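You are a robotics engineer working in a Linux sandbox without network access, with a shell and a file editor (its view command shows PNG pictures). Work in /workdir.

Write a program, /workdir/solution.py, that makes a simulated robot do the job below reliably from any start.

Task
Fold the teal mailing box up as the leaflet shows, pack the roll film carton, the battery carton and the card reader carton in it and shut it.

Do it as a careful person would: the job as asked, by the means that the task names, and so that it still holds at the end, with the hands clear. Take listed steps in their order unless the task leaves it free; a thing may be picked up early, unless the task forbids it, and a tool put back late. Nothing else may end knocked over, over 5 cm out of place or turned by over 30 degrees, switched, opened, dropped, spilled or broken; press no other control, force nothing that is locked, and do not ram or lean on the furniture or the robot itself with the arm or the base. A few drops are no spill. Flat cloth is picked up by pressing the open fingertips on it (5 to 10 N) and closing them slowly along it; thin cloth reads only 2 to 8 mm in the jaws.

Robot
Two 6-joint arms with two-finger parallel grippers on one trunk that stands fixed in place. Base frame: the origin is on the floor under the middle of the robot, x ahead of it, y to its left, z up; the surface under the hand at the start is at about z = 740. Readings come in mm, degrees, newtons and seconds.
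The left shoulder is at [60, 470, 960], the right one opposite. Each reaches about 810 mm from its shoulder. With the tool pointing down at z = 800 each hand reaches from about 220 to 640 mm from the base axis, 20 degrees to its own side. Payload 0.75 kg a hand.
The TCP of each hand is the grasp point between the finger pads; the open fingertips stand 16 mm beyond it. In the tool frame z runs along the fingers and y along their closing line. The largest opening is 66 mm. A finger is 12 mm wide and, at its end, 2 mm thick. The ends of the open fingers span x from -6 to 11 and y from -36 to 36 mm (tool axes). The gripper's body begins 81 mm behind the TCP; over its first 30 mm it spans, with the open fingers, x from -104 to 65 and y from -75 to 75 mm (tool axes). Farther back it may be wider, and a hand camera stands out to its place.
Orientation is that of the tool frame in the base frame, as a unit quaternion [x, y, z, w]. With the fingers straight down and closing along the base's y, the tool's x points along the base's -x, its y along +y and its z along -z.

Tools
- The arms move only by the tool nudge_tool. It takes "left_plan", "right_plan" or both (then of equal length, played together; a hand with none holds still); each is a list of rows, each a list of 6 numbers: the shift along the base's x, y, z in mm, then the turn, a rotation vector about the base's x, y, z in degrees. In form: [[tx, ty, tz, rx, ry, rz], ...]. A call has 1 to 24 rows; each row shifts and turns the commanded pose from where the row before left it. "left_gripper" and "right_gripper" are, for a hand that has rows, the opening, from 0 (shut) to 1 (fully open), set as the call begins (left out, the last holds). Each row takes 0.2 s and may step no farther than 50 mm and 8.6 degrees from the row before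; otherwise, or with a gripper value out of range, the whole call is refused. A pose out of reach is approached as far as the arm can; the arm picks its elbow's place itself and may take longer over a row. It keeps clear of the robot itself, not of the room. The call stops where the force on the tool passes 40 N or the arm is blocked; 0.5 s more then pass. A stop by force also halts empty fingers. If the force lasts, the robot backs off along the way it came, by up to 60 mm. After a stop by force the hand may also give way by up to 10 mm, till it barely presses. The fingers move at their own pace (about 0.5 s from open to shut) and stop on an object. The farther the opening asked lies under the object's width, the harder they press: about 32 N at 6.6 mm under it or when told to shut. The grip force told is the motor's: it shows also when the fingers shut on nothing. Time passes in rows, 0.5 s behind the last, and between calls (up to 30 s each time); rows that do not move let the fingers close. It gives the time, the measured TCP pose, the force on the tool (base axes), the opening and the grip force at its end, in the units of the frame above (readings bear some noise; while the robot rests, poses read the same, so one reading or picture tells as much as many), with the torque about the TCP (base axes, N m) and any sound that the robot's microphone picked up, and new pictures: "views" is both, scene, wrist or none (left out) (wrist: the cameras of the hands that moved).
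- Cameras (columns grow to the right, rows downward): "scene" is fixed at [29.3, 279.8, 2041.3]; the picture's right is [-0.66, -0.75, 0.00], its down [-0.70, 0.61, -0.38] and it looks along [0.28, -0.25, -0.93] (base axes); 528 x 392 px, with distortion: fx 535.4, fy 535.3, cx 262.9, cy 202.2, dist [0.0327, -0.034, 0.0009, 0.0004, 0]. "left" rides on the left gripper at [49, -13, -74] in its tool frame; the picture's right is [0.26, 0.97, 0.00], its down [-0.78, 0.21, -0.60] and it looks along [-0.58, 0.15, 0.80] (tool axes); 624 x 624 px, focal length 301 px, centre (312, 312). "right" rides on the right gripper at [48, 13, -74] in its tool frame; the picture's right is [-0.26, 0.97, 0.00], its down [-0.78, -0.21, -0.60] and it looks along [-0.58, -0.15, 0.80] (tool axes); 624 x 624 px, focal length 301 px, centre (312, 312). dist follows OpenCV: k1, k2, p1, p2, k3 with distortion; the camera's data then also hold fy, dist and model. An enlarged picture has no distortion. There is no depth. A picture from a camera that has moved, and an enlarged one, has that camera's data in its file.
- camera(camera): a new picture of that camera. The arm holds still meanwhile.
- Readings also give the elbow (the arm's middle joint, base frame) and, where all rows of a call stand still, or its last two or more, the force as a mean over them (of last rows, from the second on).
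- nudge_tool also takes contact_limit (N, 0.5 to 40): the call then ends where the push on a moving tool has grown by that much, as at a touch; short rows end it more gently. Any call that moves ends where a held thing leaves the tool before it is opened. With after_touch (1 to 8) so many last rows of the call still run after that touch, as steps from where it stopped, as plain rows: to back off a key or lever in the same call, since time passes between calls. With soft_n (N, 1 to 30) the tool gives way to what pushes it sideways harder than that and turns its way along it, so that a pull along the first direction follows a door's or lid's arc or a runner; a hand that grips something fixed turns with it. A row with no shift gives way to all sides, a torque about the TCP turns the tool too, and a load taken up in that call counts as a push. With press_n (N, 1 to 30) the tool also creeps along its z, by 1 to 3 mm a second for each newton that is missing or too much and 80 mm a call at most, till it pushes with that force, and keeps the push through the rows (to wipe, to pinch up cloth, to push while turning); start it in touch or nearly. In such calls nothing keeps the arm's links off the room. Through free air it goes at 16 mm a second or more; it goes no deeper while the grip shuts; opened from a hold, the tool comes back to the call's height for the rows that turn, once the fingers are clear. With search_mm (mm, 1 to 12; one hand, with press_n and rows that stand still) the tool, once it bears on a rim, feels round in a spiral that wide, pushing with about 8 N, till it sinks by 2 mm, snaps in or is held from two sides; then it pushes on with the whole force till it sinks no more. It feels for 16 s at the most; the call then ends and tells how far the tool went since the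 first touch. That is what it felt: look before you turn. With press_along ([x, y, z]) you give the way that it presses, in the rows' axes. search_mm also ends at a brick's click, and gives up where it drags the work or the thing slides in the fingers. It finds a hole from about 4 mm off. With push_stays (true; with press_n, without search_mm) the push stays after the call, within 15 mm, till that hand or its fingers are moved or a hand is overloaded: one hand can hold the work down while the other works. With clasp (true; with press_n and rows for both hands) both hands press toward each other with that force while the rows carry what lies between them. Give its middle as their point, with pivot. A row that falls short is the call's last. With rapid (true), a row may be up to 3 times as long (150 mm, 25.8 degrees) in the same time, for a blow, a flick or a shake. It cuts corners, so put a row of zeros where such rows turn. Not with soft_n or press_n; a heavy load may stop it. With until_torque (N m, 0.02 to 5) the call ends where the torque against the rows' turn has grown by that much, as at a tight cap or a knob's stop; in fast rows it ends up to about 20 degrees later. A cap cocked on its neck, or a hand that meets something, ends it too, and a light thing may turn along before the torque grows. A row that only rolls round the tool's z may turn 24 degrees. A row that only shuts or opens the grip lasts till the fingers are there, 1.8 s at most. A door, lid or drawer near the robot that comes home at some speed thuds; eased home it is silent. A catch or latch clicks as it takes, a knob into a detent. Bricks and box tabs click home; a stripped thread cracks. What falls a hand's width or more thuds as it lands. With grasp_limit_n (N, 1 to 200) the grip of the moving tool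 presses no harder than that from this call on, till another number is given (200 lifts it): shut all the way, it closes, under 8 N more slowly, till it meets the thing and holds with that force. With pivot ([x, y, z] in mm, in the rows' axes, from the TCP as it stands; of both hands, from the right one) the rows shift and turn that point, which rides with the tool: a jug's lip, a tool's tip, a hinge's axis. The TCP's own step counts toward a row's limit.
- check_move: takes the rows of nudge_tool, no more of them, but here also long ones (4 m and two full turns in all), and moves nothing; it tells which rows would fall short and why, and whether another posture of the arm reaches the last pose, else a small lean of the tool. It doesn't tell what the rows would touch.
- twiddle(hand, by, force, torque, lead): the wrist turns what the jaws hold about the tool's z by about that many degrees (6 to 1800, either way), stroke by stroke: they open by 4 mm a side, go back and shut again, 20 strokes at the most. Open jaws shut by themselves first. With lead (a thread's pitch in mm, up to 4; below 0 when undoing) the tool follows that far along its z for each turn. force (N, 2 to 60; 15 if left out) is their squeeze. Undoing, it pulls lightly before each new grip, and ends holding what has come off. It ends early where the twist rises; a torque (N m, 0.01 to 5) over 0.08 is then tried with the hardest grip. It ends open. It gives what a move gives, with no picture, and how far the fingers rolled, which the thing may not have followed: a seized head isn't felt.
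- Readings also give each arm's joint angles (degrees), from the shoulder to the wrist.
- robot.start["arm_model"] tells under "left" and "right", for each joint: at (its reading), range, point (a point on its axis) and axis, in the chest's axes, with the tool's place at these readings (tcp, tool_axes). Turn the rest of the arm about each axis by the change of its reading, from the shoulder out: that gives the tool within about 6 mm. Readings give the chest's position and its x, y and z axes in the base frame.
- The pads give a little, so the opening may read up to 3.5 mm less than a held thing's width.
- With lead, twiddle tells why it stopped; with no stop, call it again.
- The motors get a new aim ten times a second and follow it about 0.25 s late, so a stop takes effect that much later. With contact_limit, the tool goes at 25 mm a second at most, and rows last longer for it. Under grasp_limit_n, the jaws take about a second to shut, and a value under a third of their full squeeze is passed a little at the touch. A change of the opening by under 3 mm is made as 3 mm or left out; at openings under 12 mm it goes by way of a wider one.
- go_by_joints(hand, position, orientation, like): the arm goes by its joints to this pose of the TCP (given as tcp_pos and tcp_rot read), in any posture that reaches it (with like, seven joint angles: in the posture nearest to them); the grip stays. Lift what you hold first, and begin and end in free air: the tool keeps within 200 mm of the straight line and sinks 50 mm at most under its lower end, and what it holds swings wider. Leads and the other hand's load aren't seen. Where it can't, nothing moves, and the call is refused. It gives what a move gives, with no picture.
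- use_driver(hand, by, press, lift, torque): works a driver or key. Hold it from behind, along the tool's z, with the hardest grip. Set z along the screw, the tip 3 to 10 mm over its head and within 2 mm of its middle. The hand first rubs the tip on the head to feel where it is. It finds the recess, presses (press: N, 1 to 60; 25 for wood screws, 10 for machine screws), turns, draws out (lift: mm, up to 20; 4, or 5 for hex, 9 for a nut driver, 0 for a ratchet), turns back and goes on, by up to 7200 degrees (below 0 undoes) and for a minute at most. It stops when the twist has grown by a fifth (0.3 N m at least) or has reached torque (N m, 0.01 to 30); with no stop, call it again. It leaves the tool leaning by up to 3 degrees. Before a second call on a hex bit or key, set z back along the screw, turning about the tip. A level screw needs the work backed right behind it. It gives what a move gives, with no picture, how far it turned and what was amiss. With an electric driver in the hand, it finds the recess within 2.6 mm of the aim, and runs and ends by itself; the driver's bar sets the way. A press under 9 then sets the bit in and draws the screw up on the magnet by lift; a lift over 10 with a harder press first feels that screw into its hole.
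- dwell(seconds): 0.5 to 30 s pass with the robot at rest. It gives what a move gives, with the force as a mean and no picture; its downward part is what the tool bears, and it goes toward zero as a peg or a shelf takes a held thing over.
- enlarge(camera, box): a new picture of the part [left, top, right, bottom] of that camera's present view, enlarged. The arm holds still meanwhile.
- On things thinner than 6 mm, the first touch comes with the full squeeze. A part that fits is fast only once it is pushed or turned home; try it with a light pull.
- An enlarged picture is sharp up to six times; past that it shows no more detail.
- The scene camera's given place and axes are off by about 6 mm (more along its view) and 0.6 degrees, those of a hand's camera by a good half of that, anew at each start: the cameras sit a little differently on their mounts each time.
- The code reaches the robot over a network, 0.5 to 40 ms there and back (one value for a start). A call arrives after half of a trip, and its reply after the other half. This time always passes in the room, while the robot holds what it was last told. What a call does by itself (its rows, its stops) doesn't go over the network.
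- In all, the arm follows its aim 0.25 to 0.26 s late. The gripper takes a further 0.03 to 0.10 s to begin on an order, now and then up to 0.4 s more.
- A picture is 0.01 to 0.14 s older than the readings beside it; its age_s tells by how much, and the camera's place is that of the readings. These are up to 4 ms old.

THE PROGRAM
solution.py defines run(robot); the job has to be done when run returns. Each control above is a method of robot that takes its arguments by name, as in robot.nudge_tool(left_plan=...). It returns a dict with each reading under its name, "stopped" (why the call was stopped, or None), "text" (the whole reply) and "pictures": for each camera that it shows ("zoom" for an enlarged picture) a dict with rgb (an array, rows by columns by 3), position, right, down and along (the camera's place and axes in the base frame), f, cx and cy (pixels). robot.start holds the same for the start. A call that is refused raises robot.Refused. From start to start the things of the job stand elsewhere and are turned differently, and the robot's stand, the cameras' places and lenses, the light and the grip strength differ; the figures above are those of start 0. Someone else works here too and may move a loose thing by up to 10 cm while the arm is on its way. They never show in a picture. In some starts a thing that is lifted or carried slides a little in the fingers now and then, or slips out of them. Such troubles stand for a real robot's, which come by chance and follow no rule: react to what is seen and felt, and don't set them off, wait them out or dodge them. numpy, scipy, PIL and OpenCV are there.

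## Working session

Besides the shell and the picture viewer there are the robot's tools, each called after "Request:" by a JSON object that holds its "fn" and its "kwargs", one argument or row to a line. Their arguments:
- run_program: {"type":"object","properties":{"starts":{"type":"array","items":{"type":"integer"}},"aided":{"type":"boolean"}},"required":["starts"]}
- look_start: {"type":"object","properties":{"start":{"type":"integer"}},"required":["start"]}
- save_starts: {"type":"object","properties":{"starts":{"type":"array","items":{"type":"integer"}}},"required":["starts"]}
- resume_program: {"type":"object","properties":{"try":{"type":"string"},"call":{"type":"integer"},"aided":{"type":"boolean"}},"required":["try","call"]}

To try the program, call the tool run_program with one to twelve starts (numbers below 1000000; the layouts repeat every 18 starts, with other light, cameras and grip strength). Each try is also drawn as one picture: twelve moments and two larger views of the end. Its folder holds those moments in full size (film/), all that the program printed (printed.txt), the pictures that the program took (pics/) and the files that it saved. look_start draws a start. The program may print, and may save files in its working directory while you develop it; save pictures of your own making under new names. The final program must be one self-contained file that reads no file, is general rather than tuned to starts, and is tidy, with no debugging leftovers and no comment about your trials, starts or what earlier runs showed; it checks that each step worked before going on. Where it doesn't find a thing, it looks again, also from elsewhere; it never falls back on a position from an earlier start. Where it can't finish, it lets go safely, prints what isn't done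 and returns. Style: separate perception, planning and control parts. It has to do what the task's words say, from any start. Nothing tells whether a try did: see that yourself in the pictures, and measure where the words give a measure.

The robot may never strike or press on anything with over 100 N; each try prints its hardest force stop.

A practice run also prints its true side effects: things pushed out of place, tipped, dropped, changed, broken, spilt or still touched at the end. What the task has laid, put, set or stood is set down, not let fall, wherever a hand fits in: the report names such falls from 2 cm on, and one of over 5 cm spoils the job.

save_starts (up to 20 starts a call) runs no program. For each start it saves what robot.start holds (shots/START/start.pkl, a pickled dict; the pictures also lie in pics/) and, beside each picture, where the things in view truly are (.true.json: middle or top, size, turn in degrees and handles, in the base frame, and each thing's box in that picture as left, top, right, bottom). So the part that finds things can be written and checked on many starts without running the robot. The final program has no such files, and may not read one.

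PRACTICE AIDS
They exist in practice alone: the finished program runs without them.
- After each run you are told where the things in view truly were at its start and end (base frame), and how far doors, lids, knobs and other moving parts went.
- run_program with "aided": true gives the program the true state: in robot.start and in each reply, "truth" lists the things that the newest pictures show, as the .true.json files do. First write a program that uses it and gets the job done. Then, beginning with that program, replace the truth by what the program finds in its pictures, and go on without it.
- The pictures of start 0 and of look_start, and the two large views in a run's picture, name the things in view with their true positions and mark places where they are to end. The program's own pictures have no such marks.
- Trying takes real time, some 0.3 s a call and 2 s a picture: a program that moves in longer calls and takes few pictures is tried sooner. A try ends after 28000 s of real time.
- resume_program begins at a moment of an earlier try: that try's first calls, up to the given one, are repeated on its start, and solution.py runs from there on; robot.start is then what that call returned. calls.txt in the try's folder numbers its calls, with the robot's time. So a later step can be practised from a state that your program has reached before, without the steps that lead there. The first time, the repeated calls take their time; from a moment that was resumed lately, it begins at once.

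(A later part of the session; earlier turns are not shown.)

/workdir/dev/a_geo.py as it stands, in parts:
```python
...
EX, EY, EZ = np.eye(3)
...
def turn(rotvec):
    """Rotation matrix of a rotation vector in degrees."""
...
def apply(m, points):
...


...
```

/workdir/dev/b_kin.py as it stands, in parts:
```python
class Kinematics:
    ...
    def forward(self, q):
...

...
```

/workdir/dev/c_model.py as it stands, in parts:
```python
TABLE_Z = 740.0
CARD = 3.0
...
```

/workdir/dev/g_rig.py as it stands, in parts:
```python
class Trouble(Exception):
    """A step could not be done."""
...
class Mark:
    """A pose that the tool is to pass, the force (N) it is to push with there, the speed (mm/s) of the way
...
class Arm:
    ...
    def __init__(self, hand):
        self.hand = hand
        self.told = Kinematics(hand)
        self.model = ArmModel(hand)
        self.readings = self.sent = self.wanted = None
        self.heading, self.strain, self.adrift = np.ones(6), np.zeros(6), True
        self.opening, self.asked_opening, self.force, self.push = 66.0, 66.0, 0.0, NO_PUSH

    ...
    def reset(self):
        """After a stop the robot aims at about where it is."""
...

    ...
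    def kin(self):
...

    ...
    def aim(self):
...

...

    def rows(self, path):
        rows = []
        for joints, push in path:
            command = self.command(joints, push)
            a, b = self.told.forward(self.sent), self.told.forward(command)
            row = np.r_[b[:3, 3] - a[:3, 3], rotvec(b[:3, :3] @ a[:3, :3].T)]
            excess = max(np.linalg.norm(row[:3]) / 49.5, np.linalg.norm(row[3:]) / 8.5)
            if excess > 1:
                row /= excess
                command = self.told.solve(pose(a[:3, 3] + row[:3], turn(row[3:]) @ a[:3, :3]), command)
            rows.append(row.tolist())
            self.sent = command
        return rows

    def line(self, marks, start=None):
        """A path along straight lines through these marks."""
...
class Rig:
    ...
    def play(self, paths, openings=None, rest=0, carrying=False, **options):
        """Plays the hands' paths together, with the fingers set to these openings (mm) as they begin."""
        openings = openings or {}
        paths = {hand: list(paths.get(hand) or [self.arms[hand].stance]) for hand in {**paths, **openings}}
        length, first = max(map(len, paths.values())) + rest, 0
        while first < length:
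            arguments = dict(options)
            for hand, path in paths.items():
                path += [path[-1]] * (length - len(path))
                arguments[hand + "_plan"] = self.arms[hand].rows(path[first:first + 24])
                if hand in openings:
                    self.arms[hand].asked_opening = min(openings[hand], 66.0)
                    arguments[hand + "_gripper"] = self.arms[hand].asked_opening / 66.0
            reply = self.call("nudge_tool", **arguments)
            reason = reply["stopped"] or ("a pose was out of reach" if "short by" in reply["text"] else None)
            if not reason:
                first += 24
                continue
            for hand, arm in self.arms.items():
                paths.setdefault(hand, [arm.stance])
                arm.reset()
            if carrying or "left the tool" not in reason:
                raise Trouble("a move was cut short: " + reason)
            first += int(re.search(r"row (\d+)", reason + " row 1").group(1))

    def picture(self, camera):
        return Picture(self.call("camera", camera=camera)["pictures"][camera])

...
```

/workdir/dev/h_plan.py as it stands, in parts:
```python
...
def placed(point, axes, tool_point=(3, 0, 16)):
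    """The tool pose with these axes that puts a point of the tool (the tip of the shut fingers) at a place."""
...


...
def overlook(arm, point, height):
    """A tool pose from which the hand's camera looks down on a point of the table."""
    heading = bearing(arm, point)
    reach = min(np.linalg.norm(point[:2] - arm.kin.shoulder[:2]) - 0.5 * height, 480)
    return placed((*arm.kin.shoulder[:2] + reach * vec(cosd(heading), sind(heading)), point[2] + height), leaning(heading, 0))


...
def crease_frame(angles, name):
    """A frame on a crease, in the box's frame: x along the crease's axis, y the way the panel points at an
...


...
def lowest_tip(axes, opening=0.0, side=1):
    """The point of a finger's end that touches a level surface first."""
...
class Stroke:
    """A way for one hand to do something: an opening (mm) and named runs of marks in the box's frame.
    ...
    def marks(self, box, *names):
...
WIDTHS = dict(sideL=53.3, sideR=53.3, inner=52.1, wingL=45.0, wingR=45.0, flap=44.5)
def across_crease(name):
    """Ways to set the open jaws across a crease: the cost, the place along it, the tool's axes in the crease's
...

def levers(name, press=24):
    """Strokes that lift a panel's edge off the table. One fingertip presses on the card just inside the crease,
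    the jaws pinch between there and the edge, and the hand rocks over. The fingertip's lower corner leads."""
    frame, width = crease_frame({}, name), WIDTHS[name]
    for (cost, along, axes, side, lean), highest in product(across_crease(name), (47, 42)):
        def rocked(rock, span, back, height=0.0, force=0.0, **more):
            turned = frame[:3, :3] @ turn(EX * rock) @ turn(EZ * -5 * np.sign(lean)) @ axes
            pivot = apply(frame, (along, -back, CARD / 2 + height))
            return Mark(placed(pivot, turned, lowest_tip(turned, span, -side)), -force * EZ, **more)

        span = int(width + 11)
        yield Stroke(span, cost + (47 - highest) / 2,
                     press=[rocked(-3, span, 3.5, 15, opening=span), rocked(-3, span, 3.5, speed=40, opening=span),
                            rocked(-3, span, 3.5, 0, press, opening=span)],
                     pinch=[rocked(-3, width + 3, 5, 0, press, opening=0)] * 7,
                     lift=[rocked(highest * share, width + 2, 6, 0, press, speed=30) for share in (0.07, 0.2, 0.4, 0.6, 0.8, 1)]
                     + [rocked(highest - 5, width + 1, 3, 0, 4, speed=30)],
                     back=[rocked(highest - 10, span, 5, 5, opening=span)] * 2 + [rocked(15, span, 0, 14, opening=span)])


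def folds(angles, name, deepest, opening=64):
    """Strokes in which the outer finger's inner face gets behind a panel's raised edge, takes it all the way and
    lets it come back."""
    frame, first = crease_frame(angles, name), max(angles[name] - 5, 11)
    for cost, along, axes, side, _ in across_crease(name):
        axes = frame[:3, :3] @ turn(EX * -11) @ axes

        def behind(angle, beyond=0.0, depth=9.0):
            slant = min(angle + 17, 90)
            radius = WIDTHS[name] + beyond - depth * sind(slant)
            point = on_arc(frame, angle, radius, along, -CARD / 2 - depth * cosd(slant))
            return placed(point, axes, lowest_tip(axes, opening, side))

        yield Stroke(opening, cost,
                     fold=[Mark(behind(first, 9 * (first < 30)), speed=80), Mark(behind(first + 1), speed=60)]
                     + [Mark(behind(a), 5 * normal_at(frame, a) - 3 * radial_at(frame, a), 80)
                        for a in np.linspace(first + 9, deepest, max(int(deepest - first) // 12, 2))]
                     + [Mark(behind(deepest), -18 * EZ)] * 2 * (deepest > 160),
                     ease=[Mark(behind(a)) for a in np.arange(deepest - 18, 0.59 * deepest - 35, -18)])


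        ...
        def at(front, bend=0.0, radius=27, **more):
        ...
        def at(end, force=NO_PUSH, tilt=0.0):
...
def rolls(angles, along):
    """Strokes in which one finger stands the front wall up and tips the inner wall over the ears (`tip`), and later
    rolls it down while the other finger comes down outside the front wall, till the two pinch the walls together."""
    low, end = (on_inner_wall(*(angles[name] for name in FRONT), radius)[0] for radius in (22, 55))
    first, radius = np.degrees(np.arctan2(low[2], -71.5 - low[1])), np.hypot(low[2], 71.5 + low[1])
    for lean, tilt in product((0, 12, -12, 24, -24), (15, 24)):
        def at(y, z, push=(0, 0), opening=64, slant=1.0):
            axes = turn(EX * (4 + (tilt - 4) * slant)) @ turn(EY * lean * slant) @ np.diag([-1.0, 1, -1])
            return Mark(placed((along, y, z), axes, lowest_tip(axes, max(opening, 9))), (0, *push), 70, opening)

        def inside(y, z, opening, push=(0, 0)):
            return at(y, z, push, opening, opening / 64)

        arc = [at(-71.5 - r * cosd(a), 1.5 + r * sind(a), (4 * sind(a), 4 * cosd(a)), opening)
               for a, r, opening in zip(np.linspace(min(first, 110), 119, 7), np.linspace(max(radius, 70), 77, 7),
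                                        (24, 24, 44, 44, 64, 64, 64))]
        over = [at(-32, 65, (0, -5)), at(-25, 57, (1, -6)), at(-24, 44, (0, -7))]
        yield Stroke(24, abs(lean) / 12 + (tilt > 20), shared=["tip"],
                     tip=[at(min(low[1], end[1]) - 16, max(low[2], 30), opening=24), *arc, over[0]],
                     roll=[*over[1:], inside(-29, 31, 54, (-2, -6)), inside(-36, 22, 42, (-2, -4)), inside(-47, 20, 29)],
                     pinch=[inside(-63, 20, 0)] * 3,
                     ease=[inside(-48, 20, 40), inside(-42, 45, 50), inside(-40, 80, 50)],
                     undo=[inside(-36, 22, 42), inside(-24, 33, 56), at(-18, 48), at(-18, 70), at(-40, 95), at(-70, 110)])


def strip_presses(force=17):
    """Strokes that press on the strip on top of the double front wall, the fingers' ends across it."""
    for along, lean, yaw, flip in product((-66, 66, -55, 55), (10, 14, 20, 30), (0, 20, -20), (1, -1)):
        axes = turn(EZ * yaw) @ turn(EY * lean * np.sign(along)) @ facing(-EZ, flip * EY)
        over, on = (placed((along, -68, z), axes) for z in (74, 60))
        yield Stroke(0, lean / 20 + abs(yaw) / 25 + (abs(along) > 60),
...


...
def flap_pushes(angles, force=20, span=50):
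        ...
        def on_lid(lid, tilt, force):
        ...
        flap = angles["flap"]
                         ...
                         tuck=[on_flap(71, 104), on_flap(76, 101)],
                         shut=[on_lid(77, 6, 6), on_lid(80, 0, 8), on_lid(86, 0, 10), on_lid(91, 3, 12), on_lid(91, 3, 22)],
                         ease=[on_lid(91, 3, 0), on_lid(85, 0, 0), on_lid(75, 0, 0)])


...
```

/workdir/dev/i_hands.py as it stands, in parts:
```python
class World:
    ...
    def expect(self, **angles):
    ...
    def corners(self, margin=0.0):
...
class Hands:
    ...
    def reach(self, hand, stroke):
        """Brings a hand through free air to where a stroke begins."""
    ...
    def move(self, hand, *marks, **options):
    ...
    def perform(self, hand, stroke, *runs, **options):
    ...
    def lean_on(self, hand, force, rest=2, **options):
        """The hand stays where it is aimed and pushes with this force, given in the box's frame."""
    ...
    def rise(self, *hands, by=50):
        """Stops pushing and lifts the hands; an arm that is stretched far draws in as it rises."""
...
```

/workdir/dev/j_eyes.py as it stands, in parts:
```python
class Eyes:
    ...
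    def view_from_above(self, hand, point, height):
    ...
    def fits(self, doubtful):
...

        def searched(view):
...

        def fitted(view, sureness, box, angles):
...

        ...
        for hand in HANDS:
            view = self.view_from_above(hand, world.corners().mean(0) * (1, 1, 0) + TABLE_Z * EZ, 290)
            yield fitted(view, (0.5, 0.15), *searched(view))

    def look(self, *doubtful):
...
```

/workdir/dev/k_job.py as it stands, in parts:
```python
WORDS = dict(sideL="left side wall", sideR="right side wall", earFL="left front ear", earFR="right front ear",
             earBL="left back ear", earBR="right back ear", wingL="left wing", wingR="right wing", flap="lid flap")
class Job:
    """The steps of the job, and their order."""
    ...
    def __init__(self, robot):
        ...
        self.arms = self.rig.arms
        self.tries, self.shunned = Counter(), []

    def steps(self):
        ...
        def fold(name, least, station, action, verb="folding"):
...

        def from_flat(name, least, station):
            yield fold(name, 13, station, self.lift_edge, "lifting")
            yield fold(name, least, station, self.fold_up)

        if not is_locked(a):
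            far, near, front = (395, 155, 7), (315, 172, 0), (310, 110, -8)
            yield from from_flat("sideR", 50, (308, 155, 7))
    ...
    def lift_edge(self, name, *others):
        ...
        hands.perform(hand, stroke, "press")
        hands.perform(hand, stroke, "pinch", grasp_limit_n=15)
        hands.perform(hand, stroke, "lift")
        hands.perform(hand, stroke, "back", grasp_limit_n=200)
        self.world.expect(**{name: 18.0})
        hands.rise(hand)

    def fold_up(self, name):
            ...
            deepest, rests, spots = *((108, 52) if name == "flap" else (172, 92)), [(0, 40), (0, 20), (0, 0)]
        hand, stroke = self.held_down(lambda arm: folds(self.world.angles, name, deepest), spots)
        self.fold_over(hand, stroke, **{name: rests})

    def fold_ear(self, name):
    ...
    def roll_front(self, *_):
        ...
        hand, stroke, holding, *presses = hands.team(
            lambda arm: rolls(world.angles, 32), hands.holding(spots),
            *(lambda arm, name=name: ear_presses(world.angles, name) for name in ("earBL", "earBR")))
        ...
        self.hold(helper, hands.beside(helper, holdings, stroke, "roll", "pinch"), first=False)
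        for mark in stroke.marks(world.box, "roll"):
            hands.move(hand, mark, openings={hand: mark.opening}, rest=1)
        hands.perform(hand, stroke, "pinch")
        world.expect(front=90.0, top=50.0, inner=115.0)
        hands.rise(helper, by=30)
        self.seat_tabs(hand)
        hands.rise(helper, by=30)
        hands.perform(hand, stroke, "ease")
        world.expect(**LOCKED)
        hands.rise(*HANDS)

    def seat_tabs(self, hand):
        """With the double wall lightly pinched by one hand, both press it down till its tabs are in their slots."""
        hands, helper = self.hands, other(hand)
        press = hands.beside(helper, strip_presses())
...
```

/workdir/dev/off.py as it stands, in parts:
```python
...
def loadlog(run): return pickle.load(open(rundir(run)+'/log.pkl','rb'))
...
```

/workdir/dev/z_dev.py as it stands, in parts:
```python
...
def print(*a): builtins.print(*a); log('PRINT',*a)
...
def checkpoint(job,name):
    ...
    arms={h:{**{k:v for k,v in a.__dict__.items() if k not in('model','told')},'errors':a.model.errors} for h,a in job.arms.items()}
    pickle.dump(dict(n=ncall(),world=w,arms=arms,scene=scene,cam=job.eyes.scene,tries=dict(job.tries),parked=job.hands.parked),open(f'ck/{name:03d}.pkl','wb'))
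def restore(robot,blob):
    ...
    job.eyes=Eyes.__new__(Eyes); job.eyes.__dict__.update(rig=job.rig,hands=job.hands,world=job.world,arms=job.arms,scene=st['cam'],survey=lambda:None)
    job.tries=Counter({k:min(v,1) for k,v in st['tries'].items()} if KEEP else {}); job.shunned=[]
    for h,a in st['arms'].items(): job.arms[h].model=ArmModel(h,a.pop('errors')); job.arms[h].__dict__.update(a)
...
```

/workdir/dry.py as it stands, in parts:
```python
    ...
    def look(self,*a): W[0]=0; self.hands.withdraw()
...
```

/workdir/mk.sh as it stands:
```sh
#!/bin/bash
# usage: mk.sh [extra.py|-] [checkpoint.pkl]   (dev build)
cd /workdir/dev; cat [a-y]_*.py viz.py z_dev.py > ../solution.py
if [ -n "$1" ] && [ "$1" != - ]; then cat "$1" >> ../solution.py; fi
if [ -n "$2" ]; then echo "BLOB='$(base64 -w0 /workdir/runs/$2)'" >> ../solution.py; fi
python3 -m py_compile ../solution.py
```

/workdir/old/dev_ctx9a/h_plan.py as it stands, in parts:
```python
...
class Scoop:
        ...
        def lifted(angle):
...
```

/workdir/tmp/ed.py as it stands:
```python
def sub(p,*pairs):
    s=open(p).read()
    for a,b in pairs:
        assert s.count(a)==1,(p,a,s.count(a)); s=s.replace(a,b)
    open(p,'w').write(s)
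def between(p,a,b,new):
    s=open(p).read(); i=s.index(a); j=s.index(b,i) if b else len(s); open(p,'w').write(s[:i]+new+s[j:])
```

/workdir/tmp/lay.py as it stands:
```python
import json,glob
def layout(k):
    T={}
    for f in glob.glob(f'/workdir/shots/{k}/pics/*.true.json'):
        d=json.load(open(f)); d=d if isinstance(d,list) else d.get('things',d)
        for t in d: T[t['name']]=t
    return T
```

```bash
cd /workdir && python3 - <<'EOF'
exec(open('/workdir/tmp/ed.py').read())
P='/workdir/dev/h_plan.py'
sub(P,
('product((-66, 66, -55, 55), (10, 14, 20, 30), (0, 20, -20), (1, -1))','product((-66, 66, -55, 55), (10, 20, 30), (0, 25, -25), (1, -1))'),
('undo=[inside(-36, 22, 42), inside(-24, 33, 56), at(-18, 48), at(-18, 70), at(-40, 95), at(-70, 110)]',
 'undo=[inside(-36, 22, 42), inside(-26, 33, 56), at(-22, 48), at(-24, 68), at(-45, 95), at(-70, 110)]'),
('on_lid(91, 3, 12), on_lid(91, 3, 22)]','on_lid(91, 3, 12), on_lid(91, 3, 18)]'),
('frame, first = crease_frame(angles, name), max(angles[name] - 5, 11)','frame, first = crease_frame(angles, name), 12 if angles[name] < 45 else angles[name] - 10'),
('''    reach = min(np.linalg.norm(point[:2] - arm.kin.shoulder[:2]) - 0.5 * height, 480)''',
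 '''    reach = np.clip(np.linalg.norm(point[:2] - arm.kin.shoulder[:2]) - 0.5 * height, 220, 480)'''),
)
between(P,'def levers(','def folds(','''def levers(name, press=21):
    """Strokes that lift a panel's edge off the table. One fingertip presses on the card just inside the crease,
    the jaws pinch between there and the edge, and the hand rocks over. The fingertip's lower corner leads.
    All along the hand pushes toward the crease, so that the squeeze bears on the edge."""
    frame, width = crease_frame({}, name), WIDTHS[name]
    for (cost, along, axes, side, lean), highest in product(across_crease(name), (47, 42)):
        def rocked(rock, span, back, height=0.0, down=0.0, inward=0.0, **more):
            turned = frame[:3, :3] @ turn(EX * rock) @ turn(EZ * -5 * np.sign(lean)) @ axes
            pivot = apply(frame, (along, -back, CARD / 2 + height))
            return Mark(placed(pivot, turned, lowest_tip(turned, span, -side)), -down * EZ - inward * frame[:3, 1], **more)

        span = int(width + 11)
        yield Stroke(span, cost + (47 - highest) / 2,
                     press=[rocked(-3, span, 3.5, 15, opening=span), rocked(-3, span, 3.5, speed=40, opening=span),
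                            rocked(-3, span, 3.5, 0, press, opening=span)],
                     pinch=[rocked(-3, width + 3, 4, 0, press, 3, speed=10, opening=0)] * 3,
                     lift=[rocked(highest * share, width + 2, 6 + 3 * share, 0, press, 7, speed=30)
                           for share in (0.07, 0.2, 0.4, 0.6, 0.8, 1)]
                     + [rocked(highest - 5, width + 1, 8, 0, 4, speed=30)],
                     back=[rocked(highest - 10, span, 8, 5, opening=span)] * 2 + [rocked(15, span, 3, 14, opening=span)])


''')
G='/workdir/dev/g_rig.py'
between(G,'            reason = reply["stopped"] or','    def picture(','''            self.check_reach(reply["text"])
            if reply["stopped"]:
                for hand, arm in self.arms.items():
                    paths.setdefault(hand, [arm.stance])
                    arm.reset()
                if carrying or "left the tool" not in reply["stopped"]:
                    raise Trouble("a move was cut short: " + reply["stopped"])
                first += int(re.search(r"row (\\d+)", reply["stopped"] + " row 1").group(1))
            else:
                first += 24

    def check_reach(self, text):
        """A row that falls a little short of its aim does no harm."""
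        for line in text.splitlines():
            shortfalls = re.findall(r"short by ([\\d.]+) mm and ([\\d.]+) degrees", line)
            for arm in (arm for arm in self.arms.values() if shortfalls and arm.hand + " hand" in line):
                arm.adrift = True
                if (np.array(shortfalls, float).sum(0) > (7, 3)).any():
                    arm.reset()
                    raise Trouble(f"a pose was out of the {arm.hand} hand's reach")

''')
K='/workdir/dev/k_job.py'
sub(K,
('''            yield fold(name, 13, station, self.lift_edge, "lifting")
''','''            flat = name not in self.lifted and a[name] < min(least - 10, 55)
            yield f"lifting the {WORDS[name]}", np.inf if flat else 0, station, self.lift_edge, (name,)
'''),
('(395, 155, 7), (315, 172, 0), (310, 110, -8)','(395, 155, 7), (315, 172, 0), (320, 110, -10)'),
('self.tries, self.shunned = Counter(), []','self.tries, self.lifted, self.shunned = Counter(), set(), []'),
('''        hands.perform(hand, stroke, "pinch", grasp_limit_n=15)
        hands.perform(hand, stroke, "lift")
        hands.perform(hand, stroke, "back", grasp_limit_n=200)
        self.world.expect(**{name: 18.0})
''','''        hands.perform(hand, stroke, "pinch", grasp_limit_n=9)
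        hands.perform(hand, stroke, "lift", grasp_limit_n=16)
        slipped = self.arms[hand].opening < 2
        hands.perform(hand, stroke, "back", grasp_limit_n=200)
        if slipped:
            raise Trouble("the edge has slipped out of the fingers")
        self.lifted.add(name)
        self.world.expect(**{name: 18.0})
'''),
('''folds(self.world.angles, name, deepest), spots)
''','''folds(self.world.angles, name, deepest), spots)
        self.lifted.discard(name)
'''),
('rolls(world.angles, 32)','rolls(world.angles, 46)'),
('''        for mark in stroke.marks(world.box, "roll"):
            hands.move(hand, mark, openings={hand: mark.opening}, rest=1)
        hands.perform(hand, stroke, "pinch")
        world.expect(front=90.0, top=50.0, inner=115.0)
        hands.rise(helper, by=30)
        self.seat_tabs(hand)
        hands.rise(helper, by=30)
''','''        try:
            for mark in stroke.marks(world.box, "roll"):
                hands.move(hand, mark, openings={hand: mark.opening}, rest=1)
            hands.perform(hand, stroke, "pinch")
            world.expect(front=90.0, top=50.0, inner=115.0)
            hands.rise(helper, by=30)
            self.seat_tabs(hand)
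        except Trouble:
            hands.rise(helper, by=70)
            hands.perform(hand, stroke, "undo", grasp_limit_n=200)
            world.expect(front=52.0, top=40.0, inner=65.0)
            raise
        hands.rise(helper, by=30)
'''),
)
sub('/workdir/dev/z_dev.py',("job.shunned=[]","job.shunned=[]; job.lifted=set(st.get('lifted',()))"),("tries=dict(job.tries),","tries=dict(job.tries),lifted=job.lifted,"))
EOF
grep -h "short by" runs/0[0-4]*/log.txt runs/05*/log.txt | grep "!!" | cut -c1-220 | head; python3 - <<'EOF'
exec(open('/workdir/dev/off.py').read())
for run in ('053_start1','053_start15','053_start10'):
    for name,kw,r,st in loadlog(run):
        if 'short by' in r.get('text',''): print(run,r['stopped'],[l for l in r['text'].split('\n') if 'short by' in l])
EOF
```

```text
!! left hand out of reach, approached as far as the arm can: row 9 (row 9: the arm can't take that pose from this posture; short by 27.0 mm and 7.0 degrees)
!! left hand out of reach, approached as far as the arm can: row 1 (row 1: the arm can't take that pose from this posture; short by 0.0 mm and 7.0 degrees)
#25 !! left hand out of reach, approached as far as the arm can: row 2 (row 2: the arm would meet the robot's body; short by 4.0 mm and 0.0 degrees)
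#230 !! right hand out of reach, approached as far as the arm can: row 5 (row 5: the arm would meet the robot's body; short by 29.0 mm and 3.0 degrees)
  #93 !! right hand out of reach, approached as far as the arm can: row 17 (row 17: the arm would meet the robot's body; short by 10.0 mm and 3.0 degrees)
  #301 !! left hand out of reach, approached as far as the arm can: row 1 (row 1: the arm would meet the robot's body; short by 3.0 mm and 0.0 degrees)
  #301 !! left hand out of reach, approached as far as the arm can: row 3 (row 3: the arm would meet the other arm; short by 17.0 mm and 0.0 degrees)
  #91 !! right hand out of reach, approached as far as the arm can: row 17 (row 17: the arm would meet the robot's body; short by 8.0 mm and 2.0 degrees)
  #273 !! left hand out of reach, approached as far as the arm can: row 1 (row 1: the arm would meet the other arm; short by 18.0 mm and 0.0 degrees)
053_start1 None ["left hand out of reach, approached as far as the arm can: row 1 (row 1: the arm would meet the robot's body; short by 3.0 mm and 0.0 degrees)"]
053_start15 None ["right hand out of reach, approached as far as the arm can: row 17 (row 17: the arm would meet the robot's body; short by 8.0 mm and 2.0 degrees)"]
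053_start10 None ['left hand out of reach, approached as far as the arm can: row 3 (row 3: the arm would meet the other arm; short by 17.0 mm and 0.0 degrees)']
```

```bash
cd /workdir && python3 - <<'EOF'
exec(open('/workdir/tmp/ed.py').read())
G='/workdir/dev/g_rig.py'
between(G,'            self.check_reach(reply["text"])','    def picture(','''            if reply["stopped"]:
                for hand, arm in self.arms.items():
                    paths.setdefault(hand, [arm.stance])
                    arm.reset()
                if carrying or "left the tool" not in reply["stopped"]:
                    raise Trouble("a move was cut short: " + reply["stopped"])
                first += int(re.search(r"row (\\d+)", reply["stopped"] + " row 1").group(1))
            else:
                first += self.rows_played(paths, reply["text"])

    def rows_played(self, hands, text):
        """A call ends with a row that falls short of its aim, which does no harm if it is by little."""
        found = re.search(r"(left|right) hand out of reach.*?row (\\d+).*?short by ([\\d.]+) mm and ([\\d.]+)", text)
        if not found:
            return 24
        row, shift, angle = int(found[2]), float(found[3]), float(found[4])
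        for hand in hands:
            self.arms[hand].rewind(row, shift * (hand == found[1]))
        if shift > 7 or angle > 3:
            raise Trouble(f"a pose was out of the {found[1]} hand's reach")
        return row

''')
sub(G,
('''    def rows(self, path):
        rows = []
''','''    def rewind(self, row, shortfall):
        """The last call ended with this row, so many mm short of its aim."""
        before, after = self.trail[row - 1:row + 1]
        length = np.linalg.norm((self.told.forward(after[0]) - self.told.forward(before[0]))[:3, 3])
        share, self.adrift = min(shortfall / max(length, 0.1), 1), True
        self.sent, self.wanted, self.strain, self.push = (b + share * (a - b) for a, b in zip(before, after))

    def rows(self, path):
        rows, self.trail = [], [(self.sent, self.wanted, self.strain, self.push)]
'''),
('''            self.sent = command
        return rows
''','''            self.sent = command
            self.trail.append((self.sent, self.wanted, self.strain, self.push))
        return rows
'''),
('self.readings = self.sent = self.wanted = None','self.readings = self.sent = self.wanted = self.trail = None'),
)
EOF
cat dry.py | head -70; sed -n 1,210p dev/d_see.py
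```

```text
# dry run of the whole job with a perfect robot and no pictures: python3 dry.py LAYOUT...
import os,sys,json,glob; os.environ['DRY']='1'
os.makedirs('/workdir/tmp/dry'+sys.argv[1],exist_ok=True); os.chdir('/workdir/tmp/dry'+sys.argv[1])
src=open('/workdir/solution.py').read()
for s in sys.argv[1:]:
    exec(src)
    st=pickle.load(open(f'/workdir/shots/{s}/start.pkl','rb'))
    TT={t['name']:t for t in json.load(open(glob.glob(f'/workdir/shots/{s}/pics/*scene.true.json')[0]))['things']}
    class R:
        start=st
        class Refused(Exception): pass
    N=[0]; T=[0]
    def _call(self,name,**kw):
        for h,a in self.arms.items():
            a.readings=a.wanted if a.wanted is not None else a.readings
            if h+'_gripper' in kw: a.opening=kw[h+'_gripper']*66 or W[0]
        N[0]+=1; T[0]+=0.5+0.2*len(kw.get('left_plan') or kw.get('right_plan') or []); self.reply=dict(stopped=None,text='',pictures={},t=T[0]); return self.reply
    W=[0]
    def survey(self):
        for h in HANDS: self.rig.jump(h,self.hands.parked[h])
        t=TT['teal mailing box']; self.world.box=flat_pose(*t['centre'][:2],t['yaw'],740); self.world.far=max(490,self.world.corners()[:,0].max()-30)
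    def find(self,n,*a):
        t=TT[n+' carton']; W[0]=CARTONS[n][1]; return Carton(n,flat_pose(*t['centre'][:2],t['yaw'],748),CARTONS[n],1)
    def look(self,*a): W[0]=0; self.hands.withdraw()
    Eyes.survey=survey; Eyes.look=look; Eyes.confirm=lambda s:None; Eyes.find=find; Eyes.find_below=lambda s,h,c,l:c; Eyes.find_in_hand=lambda s,h,c,g:g
    exec(os.environ.get('PRE',''))
    run(R()); builtins.print(s,'calls',N[0],'sim s',round(T[0]),'real',round(time.time()-T0),' '.join(l.split()[1] if l.startswith('  worth') else '|'+l.split()[-2][:5] for l in open('log.txt') if l.startswith(('  worth','=='))))
class Picture:
    """One picture, free of distortion, with the colour measures that the search for edges needs."""

    def __init__(self, data):
        rgb = np.ascontiguousarray(data["rgb"])
        self.f, self.cx, self.cy = data["f"], data["cx"] - 0.5, data["cy"] - 0.5
        if data.get("dist") is not None:
            matrix = np.array([[self.f, 0, self.cx], [0, self.f, self.cy], [0, 0, 1]])
            rgb = cv2.undistort(rgb, matrix, np.array(data["dist"], float))
        axes = np.stack([data["right"], data["down"], data["along"]], 1)
        self.told_pose = pose(data["position"], Rotation.from_matrix(axes).as_matrix())
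        self.rgb = rgb
        self.height, self.width = rgb.shape[:2]
        smooth = cv2.GaussianBlur(rgb.astype(np.float32), (0, 0), 0.7)
        r, g, b = cv2.split(smooth)
        self.grey = (r + g + b) / 3
        self.chroma = (g + b) / 2 - r
        self.tealness = self.chroma / (self.grey + 12)
        self.teal = self.tealness > 0.25
        self.card = cv2.morphologyEx(self.teal.astype(np.uint8), cv2.MORPH_CLOSE, disc(4))
        self.card_grey = np.percentile(self.grey[self.teal], 70) if self.teal.any() else 100.0
        dark = (self.tealness < 0.2) & (self.grey < 0.95 * self.card_grey)
        bulk = cv2.morphologyEx(dark.astype(np.uint8), cv2.MORPH_OPEN, disc(6))
        self.hidden = cv2.dilate(bulk, disc(3)) > 0

    def project(self, camera, points):
        p = apply(inverse(camera), points)
        depth = np.maximum(p[..., 2], 1e-3)
        return np.stack([self.cx + self.f * p[..., 0] / depth, self.cy + self.f * p[..., 1] / depth], -1)

    def onto_level(self, camera, pixels, z):
        """Where the rays through these pixels meet the level z."""
        pixels = np.asarray(pixels, float)
        rays = np.stack([(pixels[..., 0] - self.cx) / self.f, (pixels[..., 1] - self.cy) / self.f,
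                         np.ones(pixels.shape[:-1])], -1) @ camera[:3, :3].T
        return camera[:3, 3] + rays * ((z - camera[2, 3]) / rays[..., 2:])

    def holds(self, pixels, border=3):
        return ((pixels[..., 0] > border) & (pixels[..., 0] < self.width - 1 - border)
                & (pixels[..., 1] > border) & (pixels[..., 1] < self.height - 1 - border))

    @staticmethod
    def sample(image, pixels):
        grid = np.atleast_2d(pixels[..., 0]).astype(np.float32), np.atleast_2d(pixels[..., 1]).astype(np.float32)
        values = cv2.remap(image.astype(np.float32), *grid, cv2.INTER_LINEAR, borderMode=cv2.BORDER_REPLICATE)
        return values.reshape(pixels.shape[:-1])


def disc(radius):
    return cv2.getStructuringElement(cv2.MORPH_ELLIPSE, (2 * radius + 1, 2 * radius + 1))


def first_card(poses, eye, points):
    """For the rays from the eye through the points: the fraction of the way at which each meets card first."""
    nearest = np.full(len(points), np.inf)
    for name, m in poses.items():
        back = inverse(m)
        e, p = apply(back, eye), apply(back, points)
        face = CARD if e[2] > CARD / 2 else 0.0
        s = (face - e[2]) / (p[:, 2] - e[2] + 1e-9)
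        at = e[:2] + s[:, None] * (p[:, :2] - e[:2])
        outline = PANELS[name][3]
        near = np.flatnonzero((s > 0) & (at > outline.min(0)).all(1) & (at < outline.max(0)).all(1))
        hit = inside(outline, at[near])
        for slot in SLOTS if name == "base" else []:
            hit &= ~inside(slot, at[near])
        nearest[near[hit]] = np.minimum(nearest[near[hit]], s[near[hit]])
    return nearest


def visible_edges(picture, camera, box, angles):
    """The points of the card's edges in view: panel, point on the flat blank, pixel, outward normal in the picture,
    whether the card's colour ends there, and whether that is the outline of all the card. A crease counts as
    an edge only on that outline."""
    poses = {name: box @ m for name, m in panel_poses(angles).items()}
    eye, parts = camera[:3, 3], []
    for name, (points, normals, cut) in EDGES.items():
        m = poses[name]
        e = apply(inverse(m), eye)
        p = np.c_[points, np.full(len(points), CARD if e[2] > CARD / 2 else 0.0)]
        n = np.c_[normals, np.zeros(len(points))]
        distance = np.linalg.norm(e - p, axis=1)
        rim = ((e - p) * n).sum(1) / distance * CARD * picture.f / distance
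        keep = (abs(e[2] - CARD / 2) / distance > 0.06) & (name not in covered(angles))
        parts.append([a[keep] for a in (np.full(len(p), name), p, apply(m, p), n @ m[:3, :3].T,
                                        np.cross(n, EZ) @ m[:3, :3].T, rim, cut)])
    names, local, world, outward, along, rim, cut = map(np.concatenate, zip(*parts))
    pixels = picture.project(camera, world)
    tangent = picture.project(camera, world + 0.1 * along) - pixels
    normal = np.c_[tangent[:, 1], -tangent[:, 0]] / (np.linalg.norm(tangent, axis=1)[:, None] + 1e-9)
    normal *= np.sign(((picture.project(camera, world + 0.1 * outward) - pixels) * normal).sum(1))[:, None]
    depth = np.maximum(apply(inverse(camera), world)[:, 2], 1.0)
    sideways = (normal @ camera[:3, :2].T) * (depth / picture.f)[:, None]
    alone, outline = (np.isinf(first_card(poses, eye, world + gap * sideways)) for gap in (2.5, 8))
    outline &= alone
    keep = picture.holds(pixels) & (depth > 20) & (cut | outline) & (first_card(poses, eye, world) > 1 - 1.5 / depth)
    return [a[keep] for a in (names, local, pixels, normal, alone | (rim > 1.5), outline)]


def astray(picture, camera, box, angles):
    """The share of the card's outline along which the picture shows no card inside or more card outside."""
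    _, _, pixels, normal, _, outline = visible_edges(picture, camera, box, angles)
    if outline.sum() < 20:
        return 1.0
    pixels, normal = pixels[outline], normal[outline]
    inner, outer = (np.max([picture.sample(picture.card, pixels + gap * normal) for gap in gaps], 0) > 0.5
                    for gaps in ((-4, -8), (8,)))
    shown = picture.sample(picture.hidden, pixels - 8 * normal) == 0
    wrong = shown & ~inner | outer
    return wrong.sum() / max((shown | wrong).sum(), 40)


def edge_candidates(picture, pixels, normal, ends, outline, reach, count=3):
    """Offsets along the normals (px) at which the card's face seems to end; NaN where there is none."""
    steps = np.arange(-reach - 3, reach + 4)
    line = pixels[:, None] + steps[None, :, None] * normal[:, None]
    side = np.c_[normal[:, 1], -normal[:, 0]][:, None]
    chroma, grey, tealness = (sum(picture.sample(image, line + k * side) for k in (-1.5, 0, 1.5)) / 3
                              for image in (picture.chroma, picture.grey, picture.tealness))
    blocked = (picture.sample(picture.hidden, line) > 0) | ~picture.holds(line, 1)
    fall = (chroma[:, 1:-3] - chroma[:, 3:-1]) / (np.maximum(chroma[:, :-4], 0) + 10)
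    step = np.abs(grey[:, 1:-3] - grey[:, 3:-1]) / (grey[:, 2:-2] + 10)
    valid = (tealness[:, :-4] > 0.25) & ~blocked[:, 2:-2] & ~blocked[:, 4:]
    valid &= ~outline[:, None] | (picture.sample(picture.card, line[:, 2:-2] + 6 * normal[:, None]) < 0.5)
    sharp = np.where(ends[:, None], chroma[:, 1:-3] - chroma[:, 3:-1], np.abs(grey[:, 1:-3] - grey[:, 3:-1]))
    score = np.where(ends[:, None], fall / 0.16, np.where(tealness[:, 4:] > 0.25, step / 0.07, 0))
    left, middle, right = sharp[:, :-2], sharp[:, 1:-1], sharp[:, 2:]
    peak = (middle >= left) & (middle > right) & valid[:, 1:-1] & (score[:, 1:-1] > 1)
    offset = steps[3:-3] + np.clip(0.5 * (left - right) / np.minimum(left - 2 * middle + right, -1e-6), -0.5, 0.5)
    order = np.argsort(np.where(peak, np.abs(offset), np.inf), 1)[:, :count]
    return np.take_along_axis(np.where(peak, offset, np.nan), order, 1)


def ancestors(name):
    return [] if name == "base" else [name] + ancestors(PANELS[name][0])


class Fit:
    """Fits the card's model to a picture. The unknowns are a shift and turn of the camera (in its own axes),
    a shift and turn of the box (in its own axes), and the angles of the creases."""

    def __init__(self, picture, camera, box, angles, spread):
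        self.picture, self.start = picture, (camera, box, dict(angles))
        self.prior = np.linalg.inv(spread + 1e-8 * np.eye(len(spread)))
        self.x = np.zeros(12 + len(CREASES))
        self.information = np.zeros_like(self.prior)

    def state(self):
        camera, box, angles = self.start
        x = self.x
        return (camera @ pose(x[:3], turn(x[3:6])), box @ pose(x[6:9], turn(x[9:12])),
                {name: angles.get(name, 0.0) + x[12 + i] for i, name in enumerate(CREASES)})

    def linearise(self, names, local, normal):
        camera, box, angles = self.state()
        poses = {name: box @ m for name, m in panel_poses(angles).items()}
        world = np.zeros_like(local)
        for name in set(names):
            world[names == name] = apply(poses[name], local[names == name])
        p = apply(inverse(camera), world)
        pull = np.c_[normal, -(normal * p[:, :2]).sum(1) / p[:, 2]] * (self.picture.f / p[:, 2:])
        pull_world = pull @ camera[:3, :3].T
        jacobian = np.zeros((len(p), len(self.x)))
        jacobian[:, :3] = -pull
        jacobian[:, 3:6] = -np.radians(np.cross(p, pull))
        jacobian[:, 6:9] = pull_world @ box[:3, :3]
        jacobian[:, 9:12] = np.radians(np.cross(world - box[:3, 3], pull_world) @ box[:3, :3])
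        for name in set(names):
            rows = names == name
            for crease in ancestors(name):
                _, point, axis, _ = PANELS[crease]
                arm = world[rows] - apply(poses[crease], point)
                jacobian[rows, 12 + CREASES.index(crease)] = np.radians(
                    np.cross(arm, pull_world[rows]) @ (poses[crease][:3, :3] @ axis))
        return self.picture.project(camera, world), jacobian

    def run(self, reaches=(16, 8, 4)):
        for reach in reaches:
            names, local, origin, normal, ends, outline = visible_edges(self.picture, *self.state())
            self.names, self.matched, self.shown = names, np.zeros(len(names), bool), np.zeros(len(names), bool)
            if len(names) < 10:
                return self
            found = edge_candidates(self.picture, origin, normal, ends, outline, reach)
            for scale in reach * vec(0.6, 0.45, 0.3, 0.25):
                pixels, jacobian = self.linearise(names, local, normal)
                misses = np.nan_to_num(found - ((pixels - origin) * normal).sum(1)[:, None], nan=1e3)
                miss = misses[np.arange(len(misses)), np.abs(misses).argmin(1)]
                weight = np.where(ends, 1.0, 0.5) / (1 + (miss / scale) ** 2) ** 2 / (1.0 + scale) ** 2
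                self.information = jacobian.T @ (weight[:, None] * jacobian)
                self.x += np.linalg.solve(self.information + self.prior,
                                          jacobian.T @ (weight * miss) - self.prior @ self.x)
            self.pixels, self.miss, self.ends = pixels, miss, ends
            self.shown = self.picture.sample(self.picture.hidden, pixels) == 0
            self.matched = (np.abs(miss) < 1.5) & self.shown
        return self

    def spread(self):
        return np.linalg.inv(self.information + self.prior)

    def share(self, *panels):
        """The share of the edges in plain view that were found where the model has them."""
        rows = self.shown & (np.isin(self.names, panels) if panels else True)
        return (self.matched & rows).sum() / max(rows.sum(), 8)

    def score(self, *panels):
        """How many more points of the edges in plain view were found than missed."""
        rows = self.shown & (np.isin(self.names, panels) if panels else True)
        return 2 * (self.matched & rows).sum() - rows.sum()
```

```bash
cd /workdir && python3 - <<'EOF'
exec(open('/workdir/tmp/ed.py').read())
sub('/workdir/dry.py',('def look(self,*a): W[0]=0;','def look(self,*a): W[0]=50;'),('    W=[0]\n','    W=[50]\n'))
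sub('/workdir/dev/j_eyes.py',
('''            view = self.view_from_above(hand, world.corners().mean(0) * (1, 1, 0) + TABLE_Z * EZ, 290)
            yield fitted(view, (0.5, 0.15), *searched(view))
''','''            with suppress(Trouble):
                view = self.view_from_above(hand, world.corners().mean(0) * (1, 1, 0) + TABLE_Z * EZ, 290)
                yield fitted(view, (0.5, 0.15), *searched(view))
'''))
exec(open('/workdir/tmp/lay.py').read())
for k in range(18): t=layout(k)['teal mailing box']; print(k,t['centre'][:2],t['yaw'],end=' | ')
EOF
./mk.sh - && time python3 dry.py 8
```

```text
0 [409.0, 68.0] -37.0 | 1 [360.0, 111.0] -12.0 | 2 [366.0, 97.0] -34.0 | 3 [429.0, -24.0] 10.0 | 4 [487.0, 131.0] 26.0 | 5 [352.0, 77.0] -2.0 | 6 [329.0, 103.0] -32.0 | 7 [304.0, 108.0] -18.0 | 8 [382.0, 172.0] -18.0 | 9 [394.0, 89.0] -24.0 | 10 [398.0, 139.0] 28.0 | 11 [389.0, 128.0] 2.0 | 12 [437.0, 149.0] -8.0 | 13 [341.0, 126.0] -11.0 | 14 [398.0, 127.0] 25.0 | 15 [346.0, 163.0] -180.0 | 16 [400.0, 106.0] -1.0 | 17 [329.0, 125.0] 13.0 | The box is folded, packed and shut.
8 calls 321 sim s 765 real 49 |155.] |wall 16.0 |wall 10.1 |155.] |wall 15.6 |wall -2.4 1.0 |ear -8.4 9.4 |ear 6.1 |172.] |ear 9.6 |ear 13.5 |wall 9.7 |110.] |wall 12.2 |wall 6.3 |wall 7.7 |50.]) 9.6 14.0 |wing 13.2 |wing 11.0 |60.]) 9.6 16.0 |wing 15.5 |wing 9.2 |43.]) 10.1 16.0 |flap 16.0 |flap 12.3 |ear 3.5 |ear -1.1 |wall 10.4 |carto |carto |carto |lid 9.6
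real	0m49.221s
user	0m49.257s
sys	0m0.140s
```

```bash
cd /workdir
cat > tmp/x54.py <<'EOF'
_seat=Job.seat_tabs; ONCE=[0]
def seat(self,hand):
    c=[t for t in self.rig.robot.start['truth'] if t['name']=='teal mailing box'][0]['centre']
    if not ONCE[0] and (abs(c[0]-329)<2 and abs(c[1]-103)<2 or abs(c[0]-398)<2 and abs(c[1]-127)<2):
        ONCE[0]=1; self.hands.lean_on(hand, -4 * EZ, rest=4, openings={hand: 0}, grasp_limit_n=14); raise Trouble('TEST abort')
    _seat(self,hand)
Job.seat_tabs=seat
EOF
./mk.sh /workdir/tmp/x54.py
```

```text
(no output)
```

Request:
{"fn": "run_program", "kwargs": {
  "starts": [2,4,6,8,9,11,13,14],
  "aided": true
}}

```text
start 2: the program ran to its end; ended at 1109 s after 504 calls; force stops 0; side effects: none; picture: runs/054_start2/film.png
truly, at the start (base frame, mm): teal mailing box middle [366.0, 97.0, 741.0], turned -34.0 degrees; roll film carton middle [409.0, -200.0, 762.0], turned -96.0 degrees; teal mailing box inside top [367.0, 98.0, 743.0], turned -34.0 degrees; battery carton middle [492.0, -218.0, 759.0], turned -105.0 degrees; card reader carton middle [577.0, -229.0, 758.0], turned -97.0 degrees; mail order work board middle [493.0, -216.0, 744.0], turned -100.0 degrees; teal mailing box front wall middle [311.0, 15.0, 741.0], turned to -0.0 degrees (shut 90.0, open 0.0); teal mailing box right front ear middle [405.0, -47.0, 741.0], turned to -0.0 degrees (shut 90.0, open 0.0); white plug middle [500.0, -330.0, 745.0], turned -90.0 degrees; teal mailing box wall top middle [294.0, -10.0, 741.0], turned to -0.0 degrees (shut 90.0, open 0.0); teal mailing box left side middle [272.0, 160.0, 741.0], turned to -0.0 degrees (shut 90.0, open 0.0); teal mailing box left front ear middle [218.0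, 79.0, 741.0], turned to -0.0 degrees (shut 90.0, open 0.0); teal mailing box inner wall middle [278.0, -34.0, 741.0], turned to -0.0 degrees (shut 90.0, open 0.0); teal mailing box back wall middle [421.0, 178.0, 741.0], turned to -0.0 degrees (shut 90.0, open 0.0); teal mailing box right side middle [460.0, 33.0, 741.0], turned to -0.0 degrees (shut 90.0, open 0.0); green plug middle [497.0, -364.0, 746.0], turned -90.0 degrees
truly, at the end (base frame, mm): teal mailing box middle [327.0, 43.0, 741.0], turned 0.0 degrees; roll film carton middle [328.0, 79.0, 757.0], turned -1.0 degrees; teal mailing box inside top [327.0, 45.0, 743.0], turned 0.0 degrees; battery carton middle [295.0, 24.0, 754.0], turned -90.0 degrees; card reader carton middle [577.0, -229.0, 758.0], turned -97.0 degrees; teal mailing box lid flap middle [329.0, 294.0, 833.0], turned to 48.9 degrees (shut 90.0, open 0.0); teal mailing box left lid wing middle [247.0, 221.0, 807.0], turned to 91.1 degrees (shut 90.0, open 0.0); yellow plug middle [489.0, -401.0, 747.0], turned -90.0 degrees; teal mailing box lid middle [328.0, 225.0, 787.0], turned to -0.2 degrees (shut 90.0, open 0.0); green plug middle [497.0, -364.0, 746.0], turned -90.0 degrees; teal mailing box right lid wing middle [410.0, 220.0, 807.0], turned to 90.6 degrees (shut 90.0, open 0.0); white plug middle [500.0, -330.0, 745.0], turned -90.0 degrees; mail order work board middle [493.0, -215.0, 744.0], turned -100.0 degrees; teal mailing box back wall middle [328.0, 139.0, 752.0], turned to 22.6 degrees (shut 90.0, open 0.0); teal mailing box left back ear middle [270.0, 111.0, 769.0], turned to 90.9 degrees (shut 90.0, open 0.0); teal mailing box right back ear middle [385.0, 111.0, 769.0], turned to 90.1 degrees (shut 90.0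, open 0.0)
truly, parts that move: teal mailing box front wall turns from 90 (shut) to 0 (open) degrees: -0 at the start, -0.1 to 91.1 on the way, 89.6 at the end; teal mailing box right front ear turns from 90 (shut) to 0 (open) degrees: -0 at the start, -7.3 to 146.6 on the way, 89.7 at the end; teal mailing box wall top turns from 90 (shut) to 0 (open) degrees: -0 at the start, -0 to 89.2 on the way, 77.9 at the end; teal mailing box left side turns from 90 (shut) to 0 (open) degrees: -0 at the start, -0 to 142.5 on the way, 88.6 at the end; teal mailing box left front ear turns from 90 (shut) to 0 (open) degrees: -0 at the start, -14.4 to 140.6 on the way, 89.7 at the end; teal mailing box inner wall turns from 90 (shut) to 0 (open) degrees: -0 at the start, -0 to 120.5 on the way, 101.1 at the end; teal mailing box back wall turns from 90 (shut) to 0 (open) degrees: -0 at the start, -1.2 to 43 on the way, 22.6 at the end; teal mailing box right side turns from 90 (shut) to 0 (open) degrees: -0 at the start, -0 to 138.9 on the way, 88.6 at the end
While lifting the left wing: the edge has slipped out of the fingers
While packing the battery carton: the carton doesn't lie where it was to go
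While packing the card reader carton: no hand can take the carton to the box
While packing the card reader carton: no hand can take the carton to the box
While packing the card reader carton: no hand can take the carton to the box
While packing the card reader carton: no hand can take the carton to the box
While packing the card reader carton: no hand can take the carton to the box
Not done: packing the card reader carton, shutting the lid

start 4: the program ran to its end; ended at 751 s after 358 calls; force stops 1, the hardest at 40 N; side effects: none; picture: runs/054_start4/film.png
truly, at the start (base frame, mm): teal mailing box middle [487.0, 131.0, 741.0], turned 26.0 degrees; roll film carton middle [401.0, -154.0, 762.0], turned -78.0 degrees; teal mailing box inside top [487.0, 133.0, 743.0], turned 26.0 degrees; battery carton middle [485.0, -145.0, 759.0], turned -87.0 degrees; card reader carton middle [569.0, -129.0, 758.0], turned -79.0 degrees; teal mailing box left back ear middle [343.0, 168.0, 741.0], turned to 0.0 degrees (shut 90.0, open 0.0); teal mailing box back wall middle [444.0, 219.0, 741.0], turned to -0.0 degrees (shut 90.0, open 0.0); teal mailing box left side middle [386.0, 81.0, 741.0], turned to -0.0 degrees (shut 90.0, open 0.0); teal mailing box left lid wing middle [310.0, 260.0, 741.0], turned to 0.0 degrees (shut 90.0, open 0.0); teal mailing box lid middle [403.0, 303.0, 741.0], turned to 0.0 degrees (shut 90.0, open 0.0); teal mailing box right back ear middle [545.0, 269.0, 741.0], turned to 0.0 degrees (shut 90.0, open 0.0); teal mailing box left front ear middle [429.0, -6.0, 741.0], turned to -0.0 degrees (shut 90.0, open 0.0); teal mailing box lid flap middle [363.0, 382.0, 741.0], turned to 0.0 degrees (shut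 90.0, open 0.0); teal mailing box front wall middle [531.0, 43.0, 741.0], turned to -0.0 degrees (shut 90.0, open 0.0); teal mailing box right lid wing middle [493.0, 351.0, 741.0], turned to 0.0 degrees (shut 90.0, open 0.0); teal mailing box right side middle [589.0, 181.0, 741.0], turned to -0.0 degrees (shut 90.0, open 0.0)
truly, at the end (base frame, mm): teal mailing box middle [320.0, 182.0, 741.0], turned -11.0 degrees; roll film carton middle [401.0, -154.0, 762.0], turned -78.0 degrees; teal mailing box inside top [320.0, 183.0, 743.0], turned -11.0 degrees; battery carton middle [485.0, -145.0, 759.0], turned -87.0 degrees; card reader carton middle [569.0, -129.0, 758.0], turned -79.0 degrees; teal mailing box lid flap middle [376.0, 456.0, 741.0], turned to 0.0 degrees (shut 90.0, open 0.0); teal mailing box left lid wing middle [259.0, 393.0, 742.0], turned to 0.6 degrees (shut 90.0, open 0.0); teal mailing box lid middle [358.0, 369.0, 742.0], turned to -0.1 degrees (shut 90.0, open 0.0); teal mailing box left back ear middle [257.0, 274.0, 779.0], turned to 70.8 degrees (shut 90.0, open 0.0); teal mailing box right lid wing middle [458.0, 352.0, 742.0], turned to 0.4 degrees (shut 90.0, open 0.0); teal mailing box back wall middle [339.0, 278.0, 742.0], turned to 0.1 degrees (shut 90.0, open 0.0); teal mailing box right back ear middle [413.0, 241.0, 780.0], turned to 72.8 degrees (shut 90.0, open 0.0); teal mailing box left side middle [220.0, 202.0, 763.0], turned to 54.0 degrees (shut 90.0, open 0.0); yellow plug middle [539.0, -351.0, 747.0], turned -90.0 degrees; blue plug middle [550.0, 660.0, 746.0], turned -90.0 degrees; green plug middle [547.0, -314.0, 746.0], turned -90.0 degrees
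truly, parts that move: teal mailing box left back ear turns from 90 (shut) to 0 (open) degrees: 0 at the start, -12.3 to 143.6 on the way, 70.8 at the end; teal mailing box back wall turns from 90 (shut) to 0 (open) degrees: -0 at the start, -0.6 to 0.2 on the way, 0.1 at the end; teal mailing box left side turns from 90 (shut) to 0 (open) degrees: -0 at the start, -0 to 141.6 on the way, 54 at the end; teal mailing box left lid wing turns from 90 (shut) to 0 (open) degrees: 0 at the start, 0 to 0.7 on the way, 0.6 at the end; teal mailing box lid turns from 90 (shut) to 0 (open) degrees: 0 at the start, -0.2 to 0.3 on the way, -0.1 at the end; teal mailing box right back ear turns from 90 (shut) to 0 (open) degrees: 0 at the start, -6.9 to 144.9 on the way, 72.8 at the end; teal mailing box left front ear turns from 90 (shut) to 0 (open) degrees: -0 at the start, -12.4 to 143.9 on the way, 79.8 at the end; teal mailing box lid flap turns from 90 (shut) to 0 (open) degrees: 0 at the start, 0 to 0 on the way, 0 at the end
While locking the inner wall: there is no room for the left hand
While sliding the box: the hands can't slide the card
While sliding the box: the hands can't slide the card
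While sliding the box: the hands can't slide the card
While locking the inner wall: the hands find no way to share the work
While sliding the box: the hands can't slide the card
While sliding the box: the hands can't slide the card
While sliding the box: the hands can't slide the card
While folding the left front ear: a move was cut short: stopped in row 14 (right hand): the force on the tool passed its limit at 40 N (the readings are from after the stop); the commanded pose is now the measured one
While sliding the box: the hands can't slide the card
While sliding the box: the hands can't slide the card
While sliding the box: the hands can't slide the card
While standing the left side wall: the hands find no way to share the work
While sliding the box: the hands can't slide the card
While sliding the box: the hands can't slide the card
While sliding the box: the hands can't slide the card
While standing the left side wall: the hands find no way to share the work
While sliding the box: the hands can't slide the card
While sliding the box: the hands can't slide the card
While sliding the box: the hands can't slide the card
While standing the left side wall: the hands find no way to share the work
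While sliding the box: the hands can't slide the card
While sliding the box: the hands can't slide the card
While sliding the box: the hands can't slide the card
While standing the left side wall: the hands find no way to share the work
Not done: standing the left side wall, standing the right side wall, locking the inner wall, lifting the right wing, folding the right wing, lifting the left wing, folding the left wing, lifting the lid flap, folding the lid flap, squaring the right back ear, squaring the left back ear, raising the back wall, packing the roll film carton, packing the battery carton, packing the card reader carton, shutting the lid

start 6: the program ran to its end; ended at 973 s after 448 calls; force stops 1, the hardest at 40 N; side effects: none; picture: runs/054_start6/film.png
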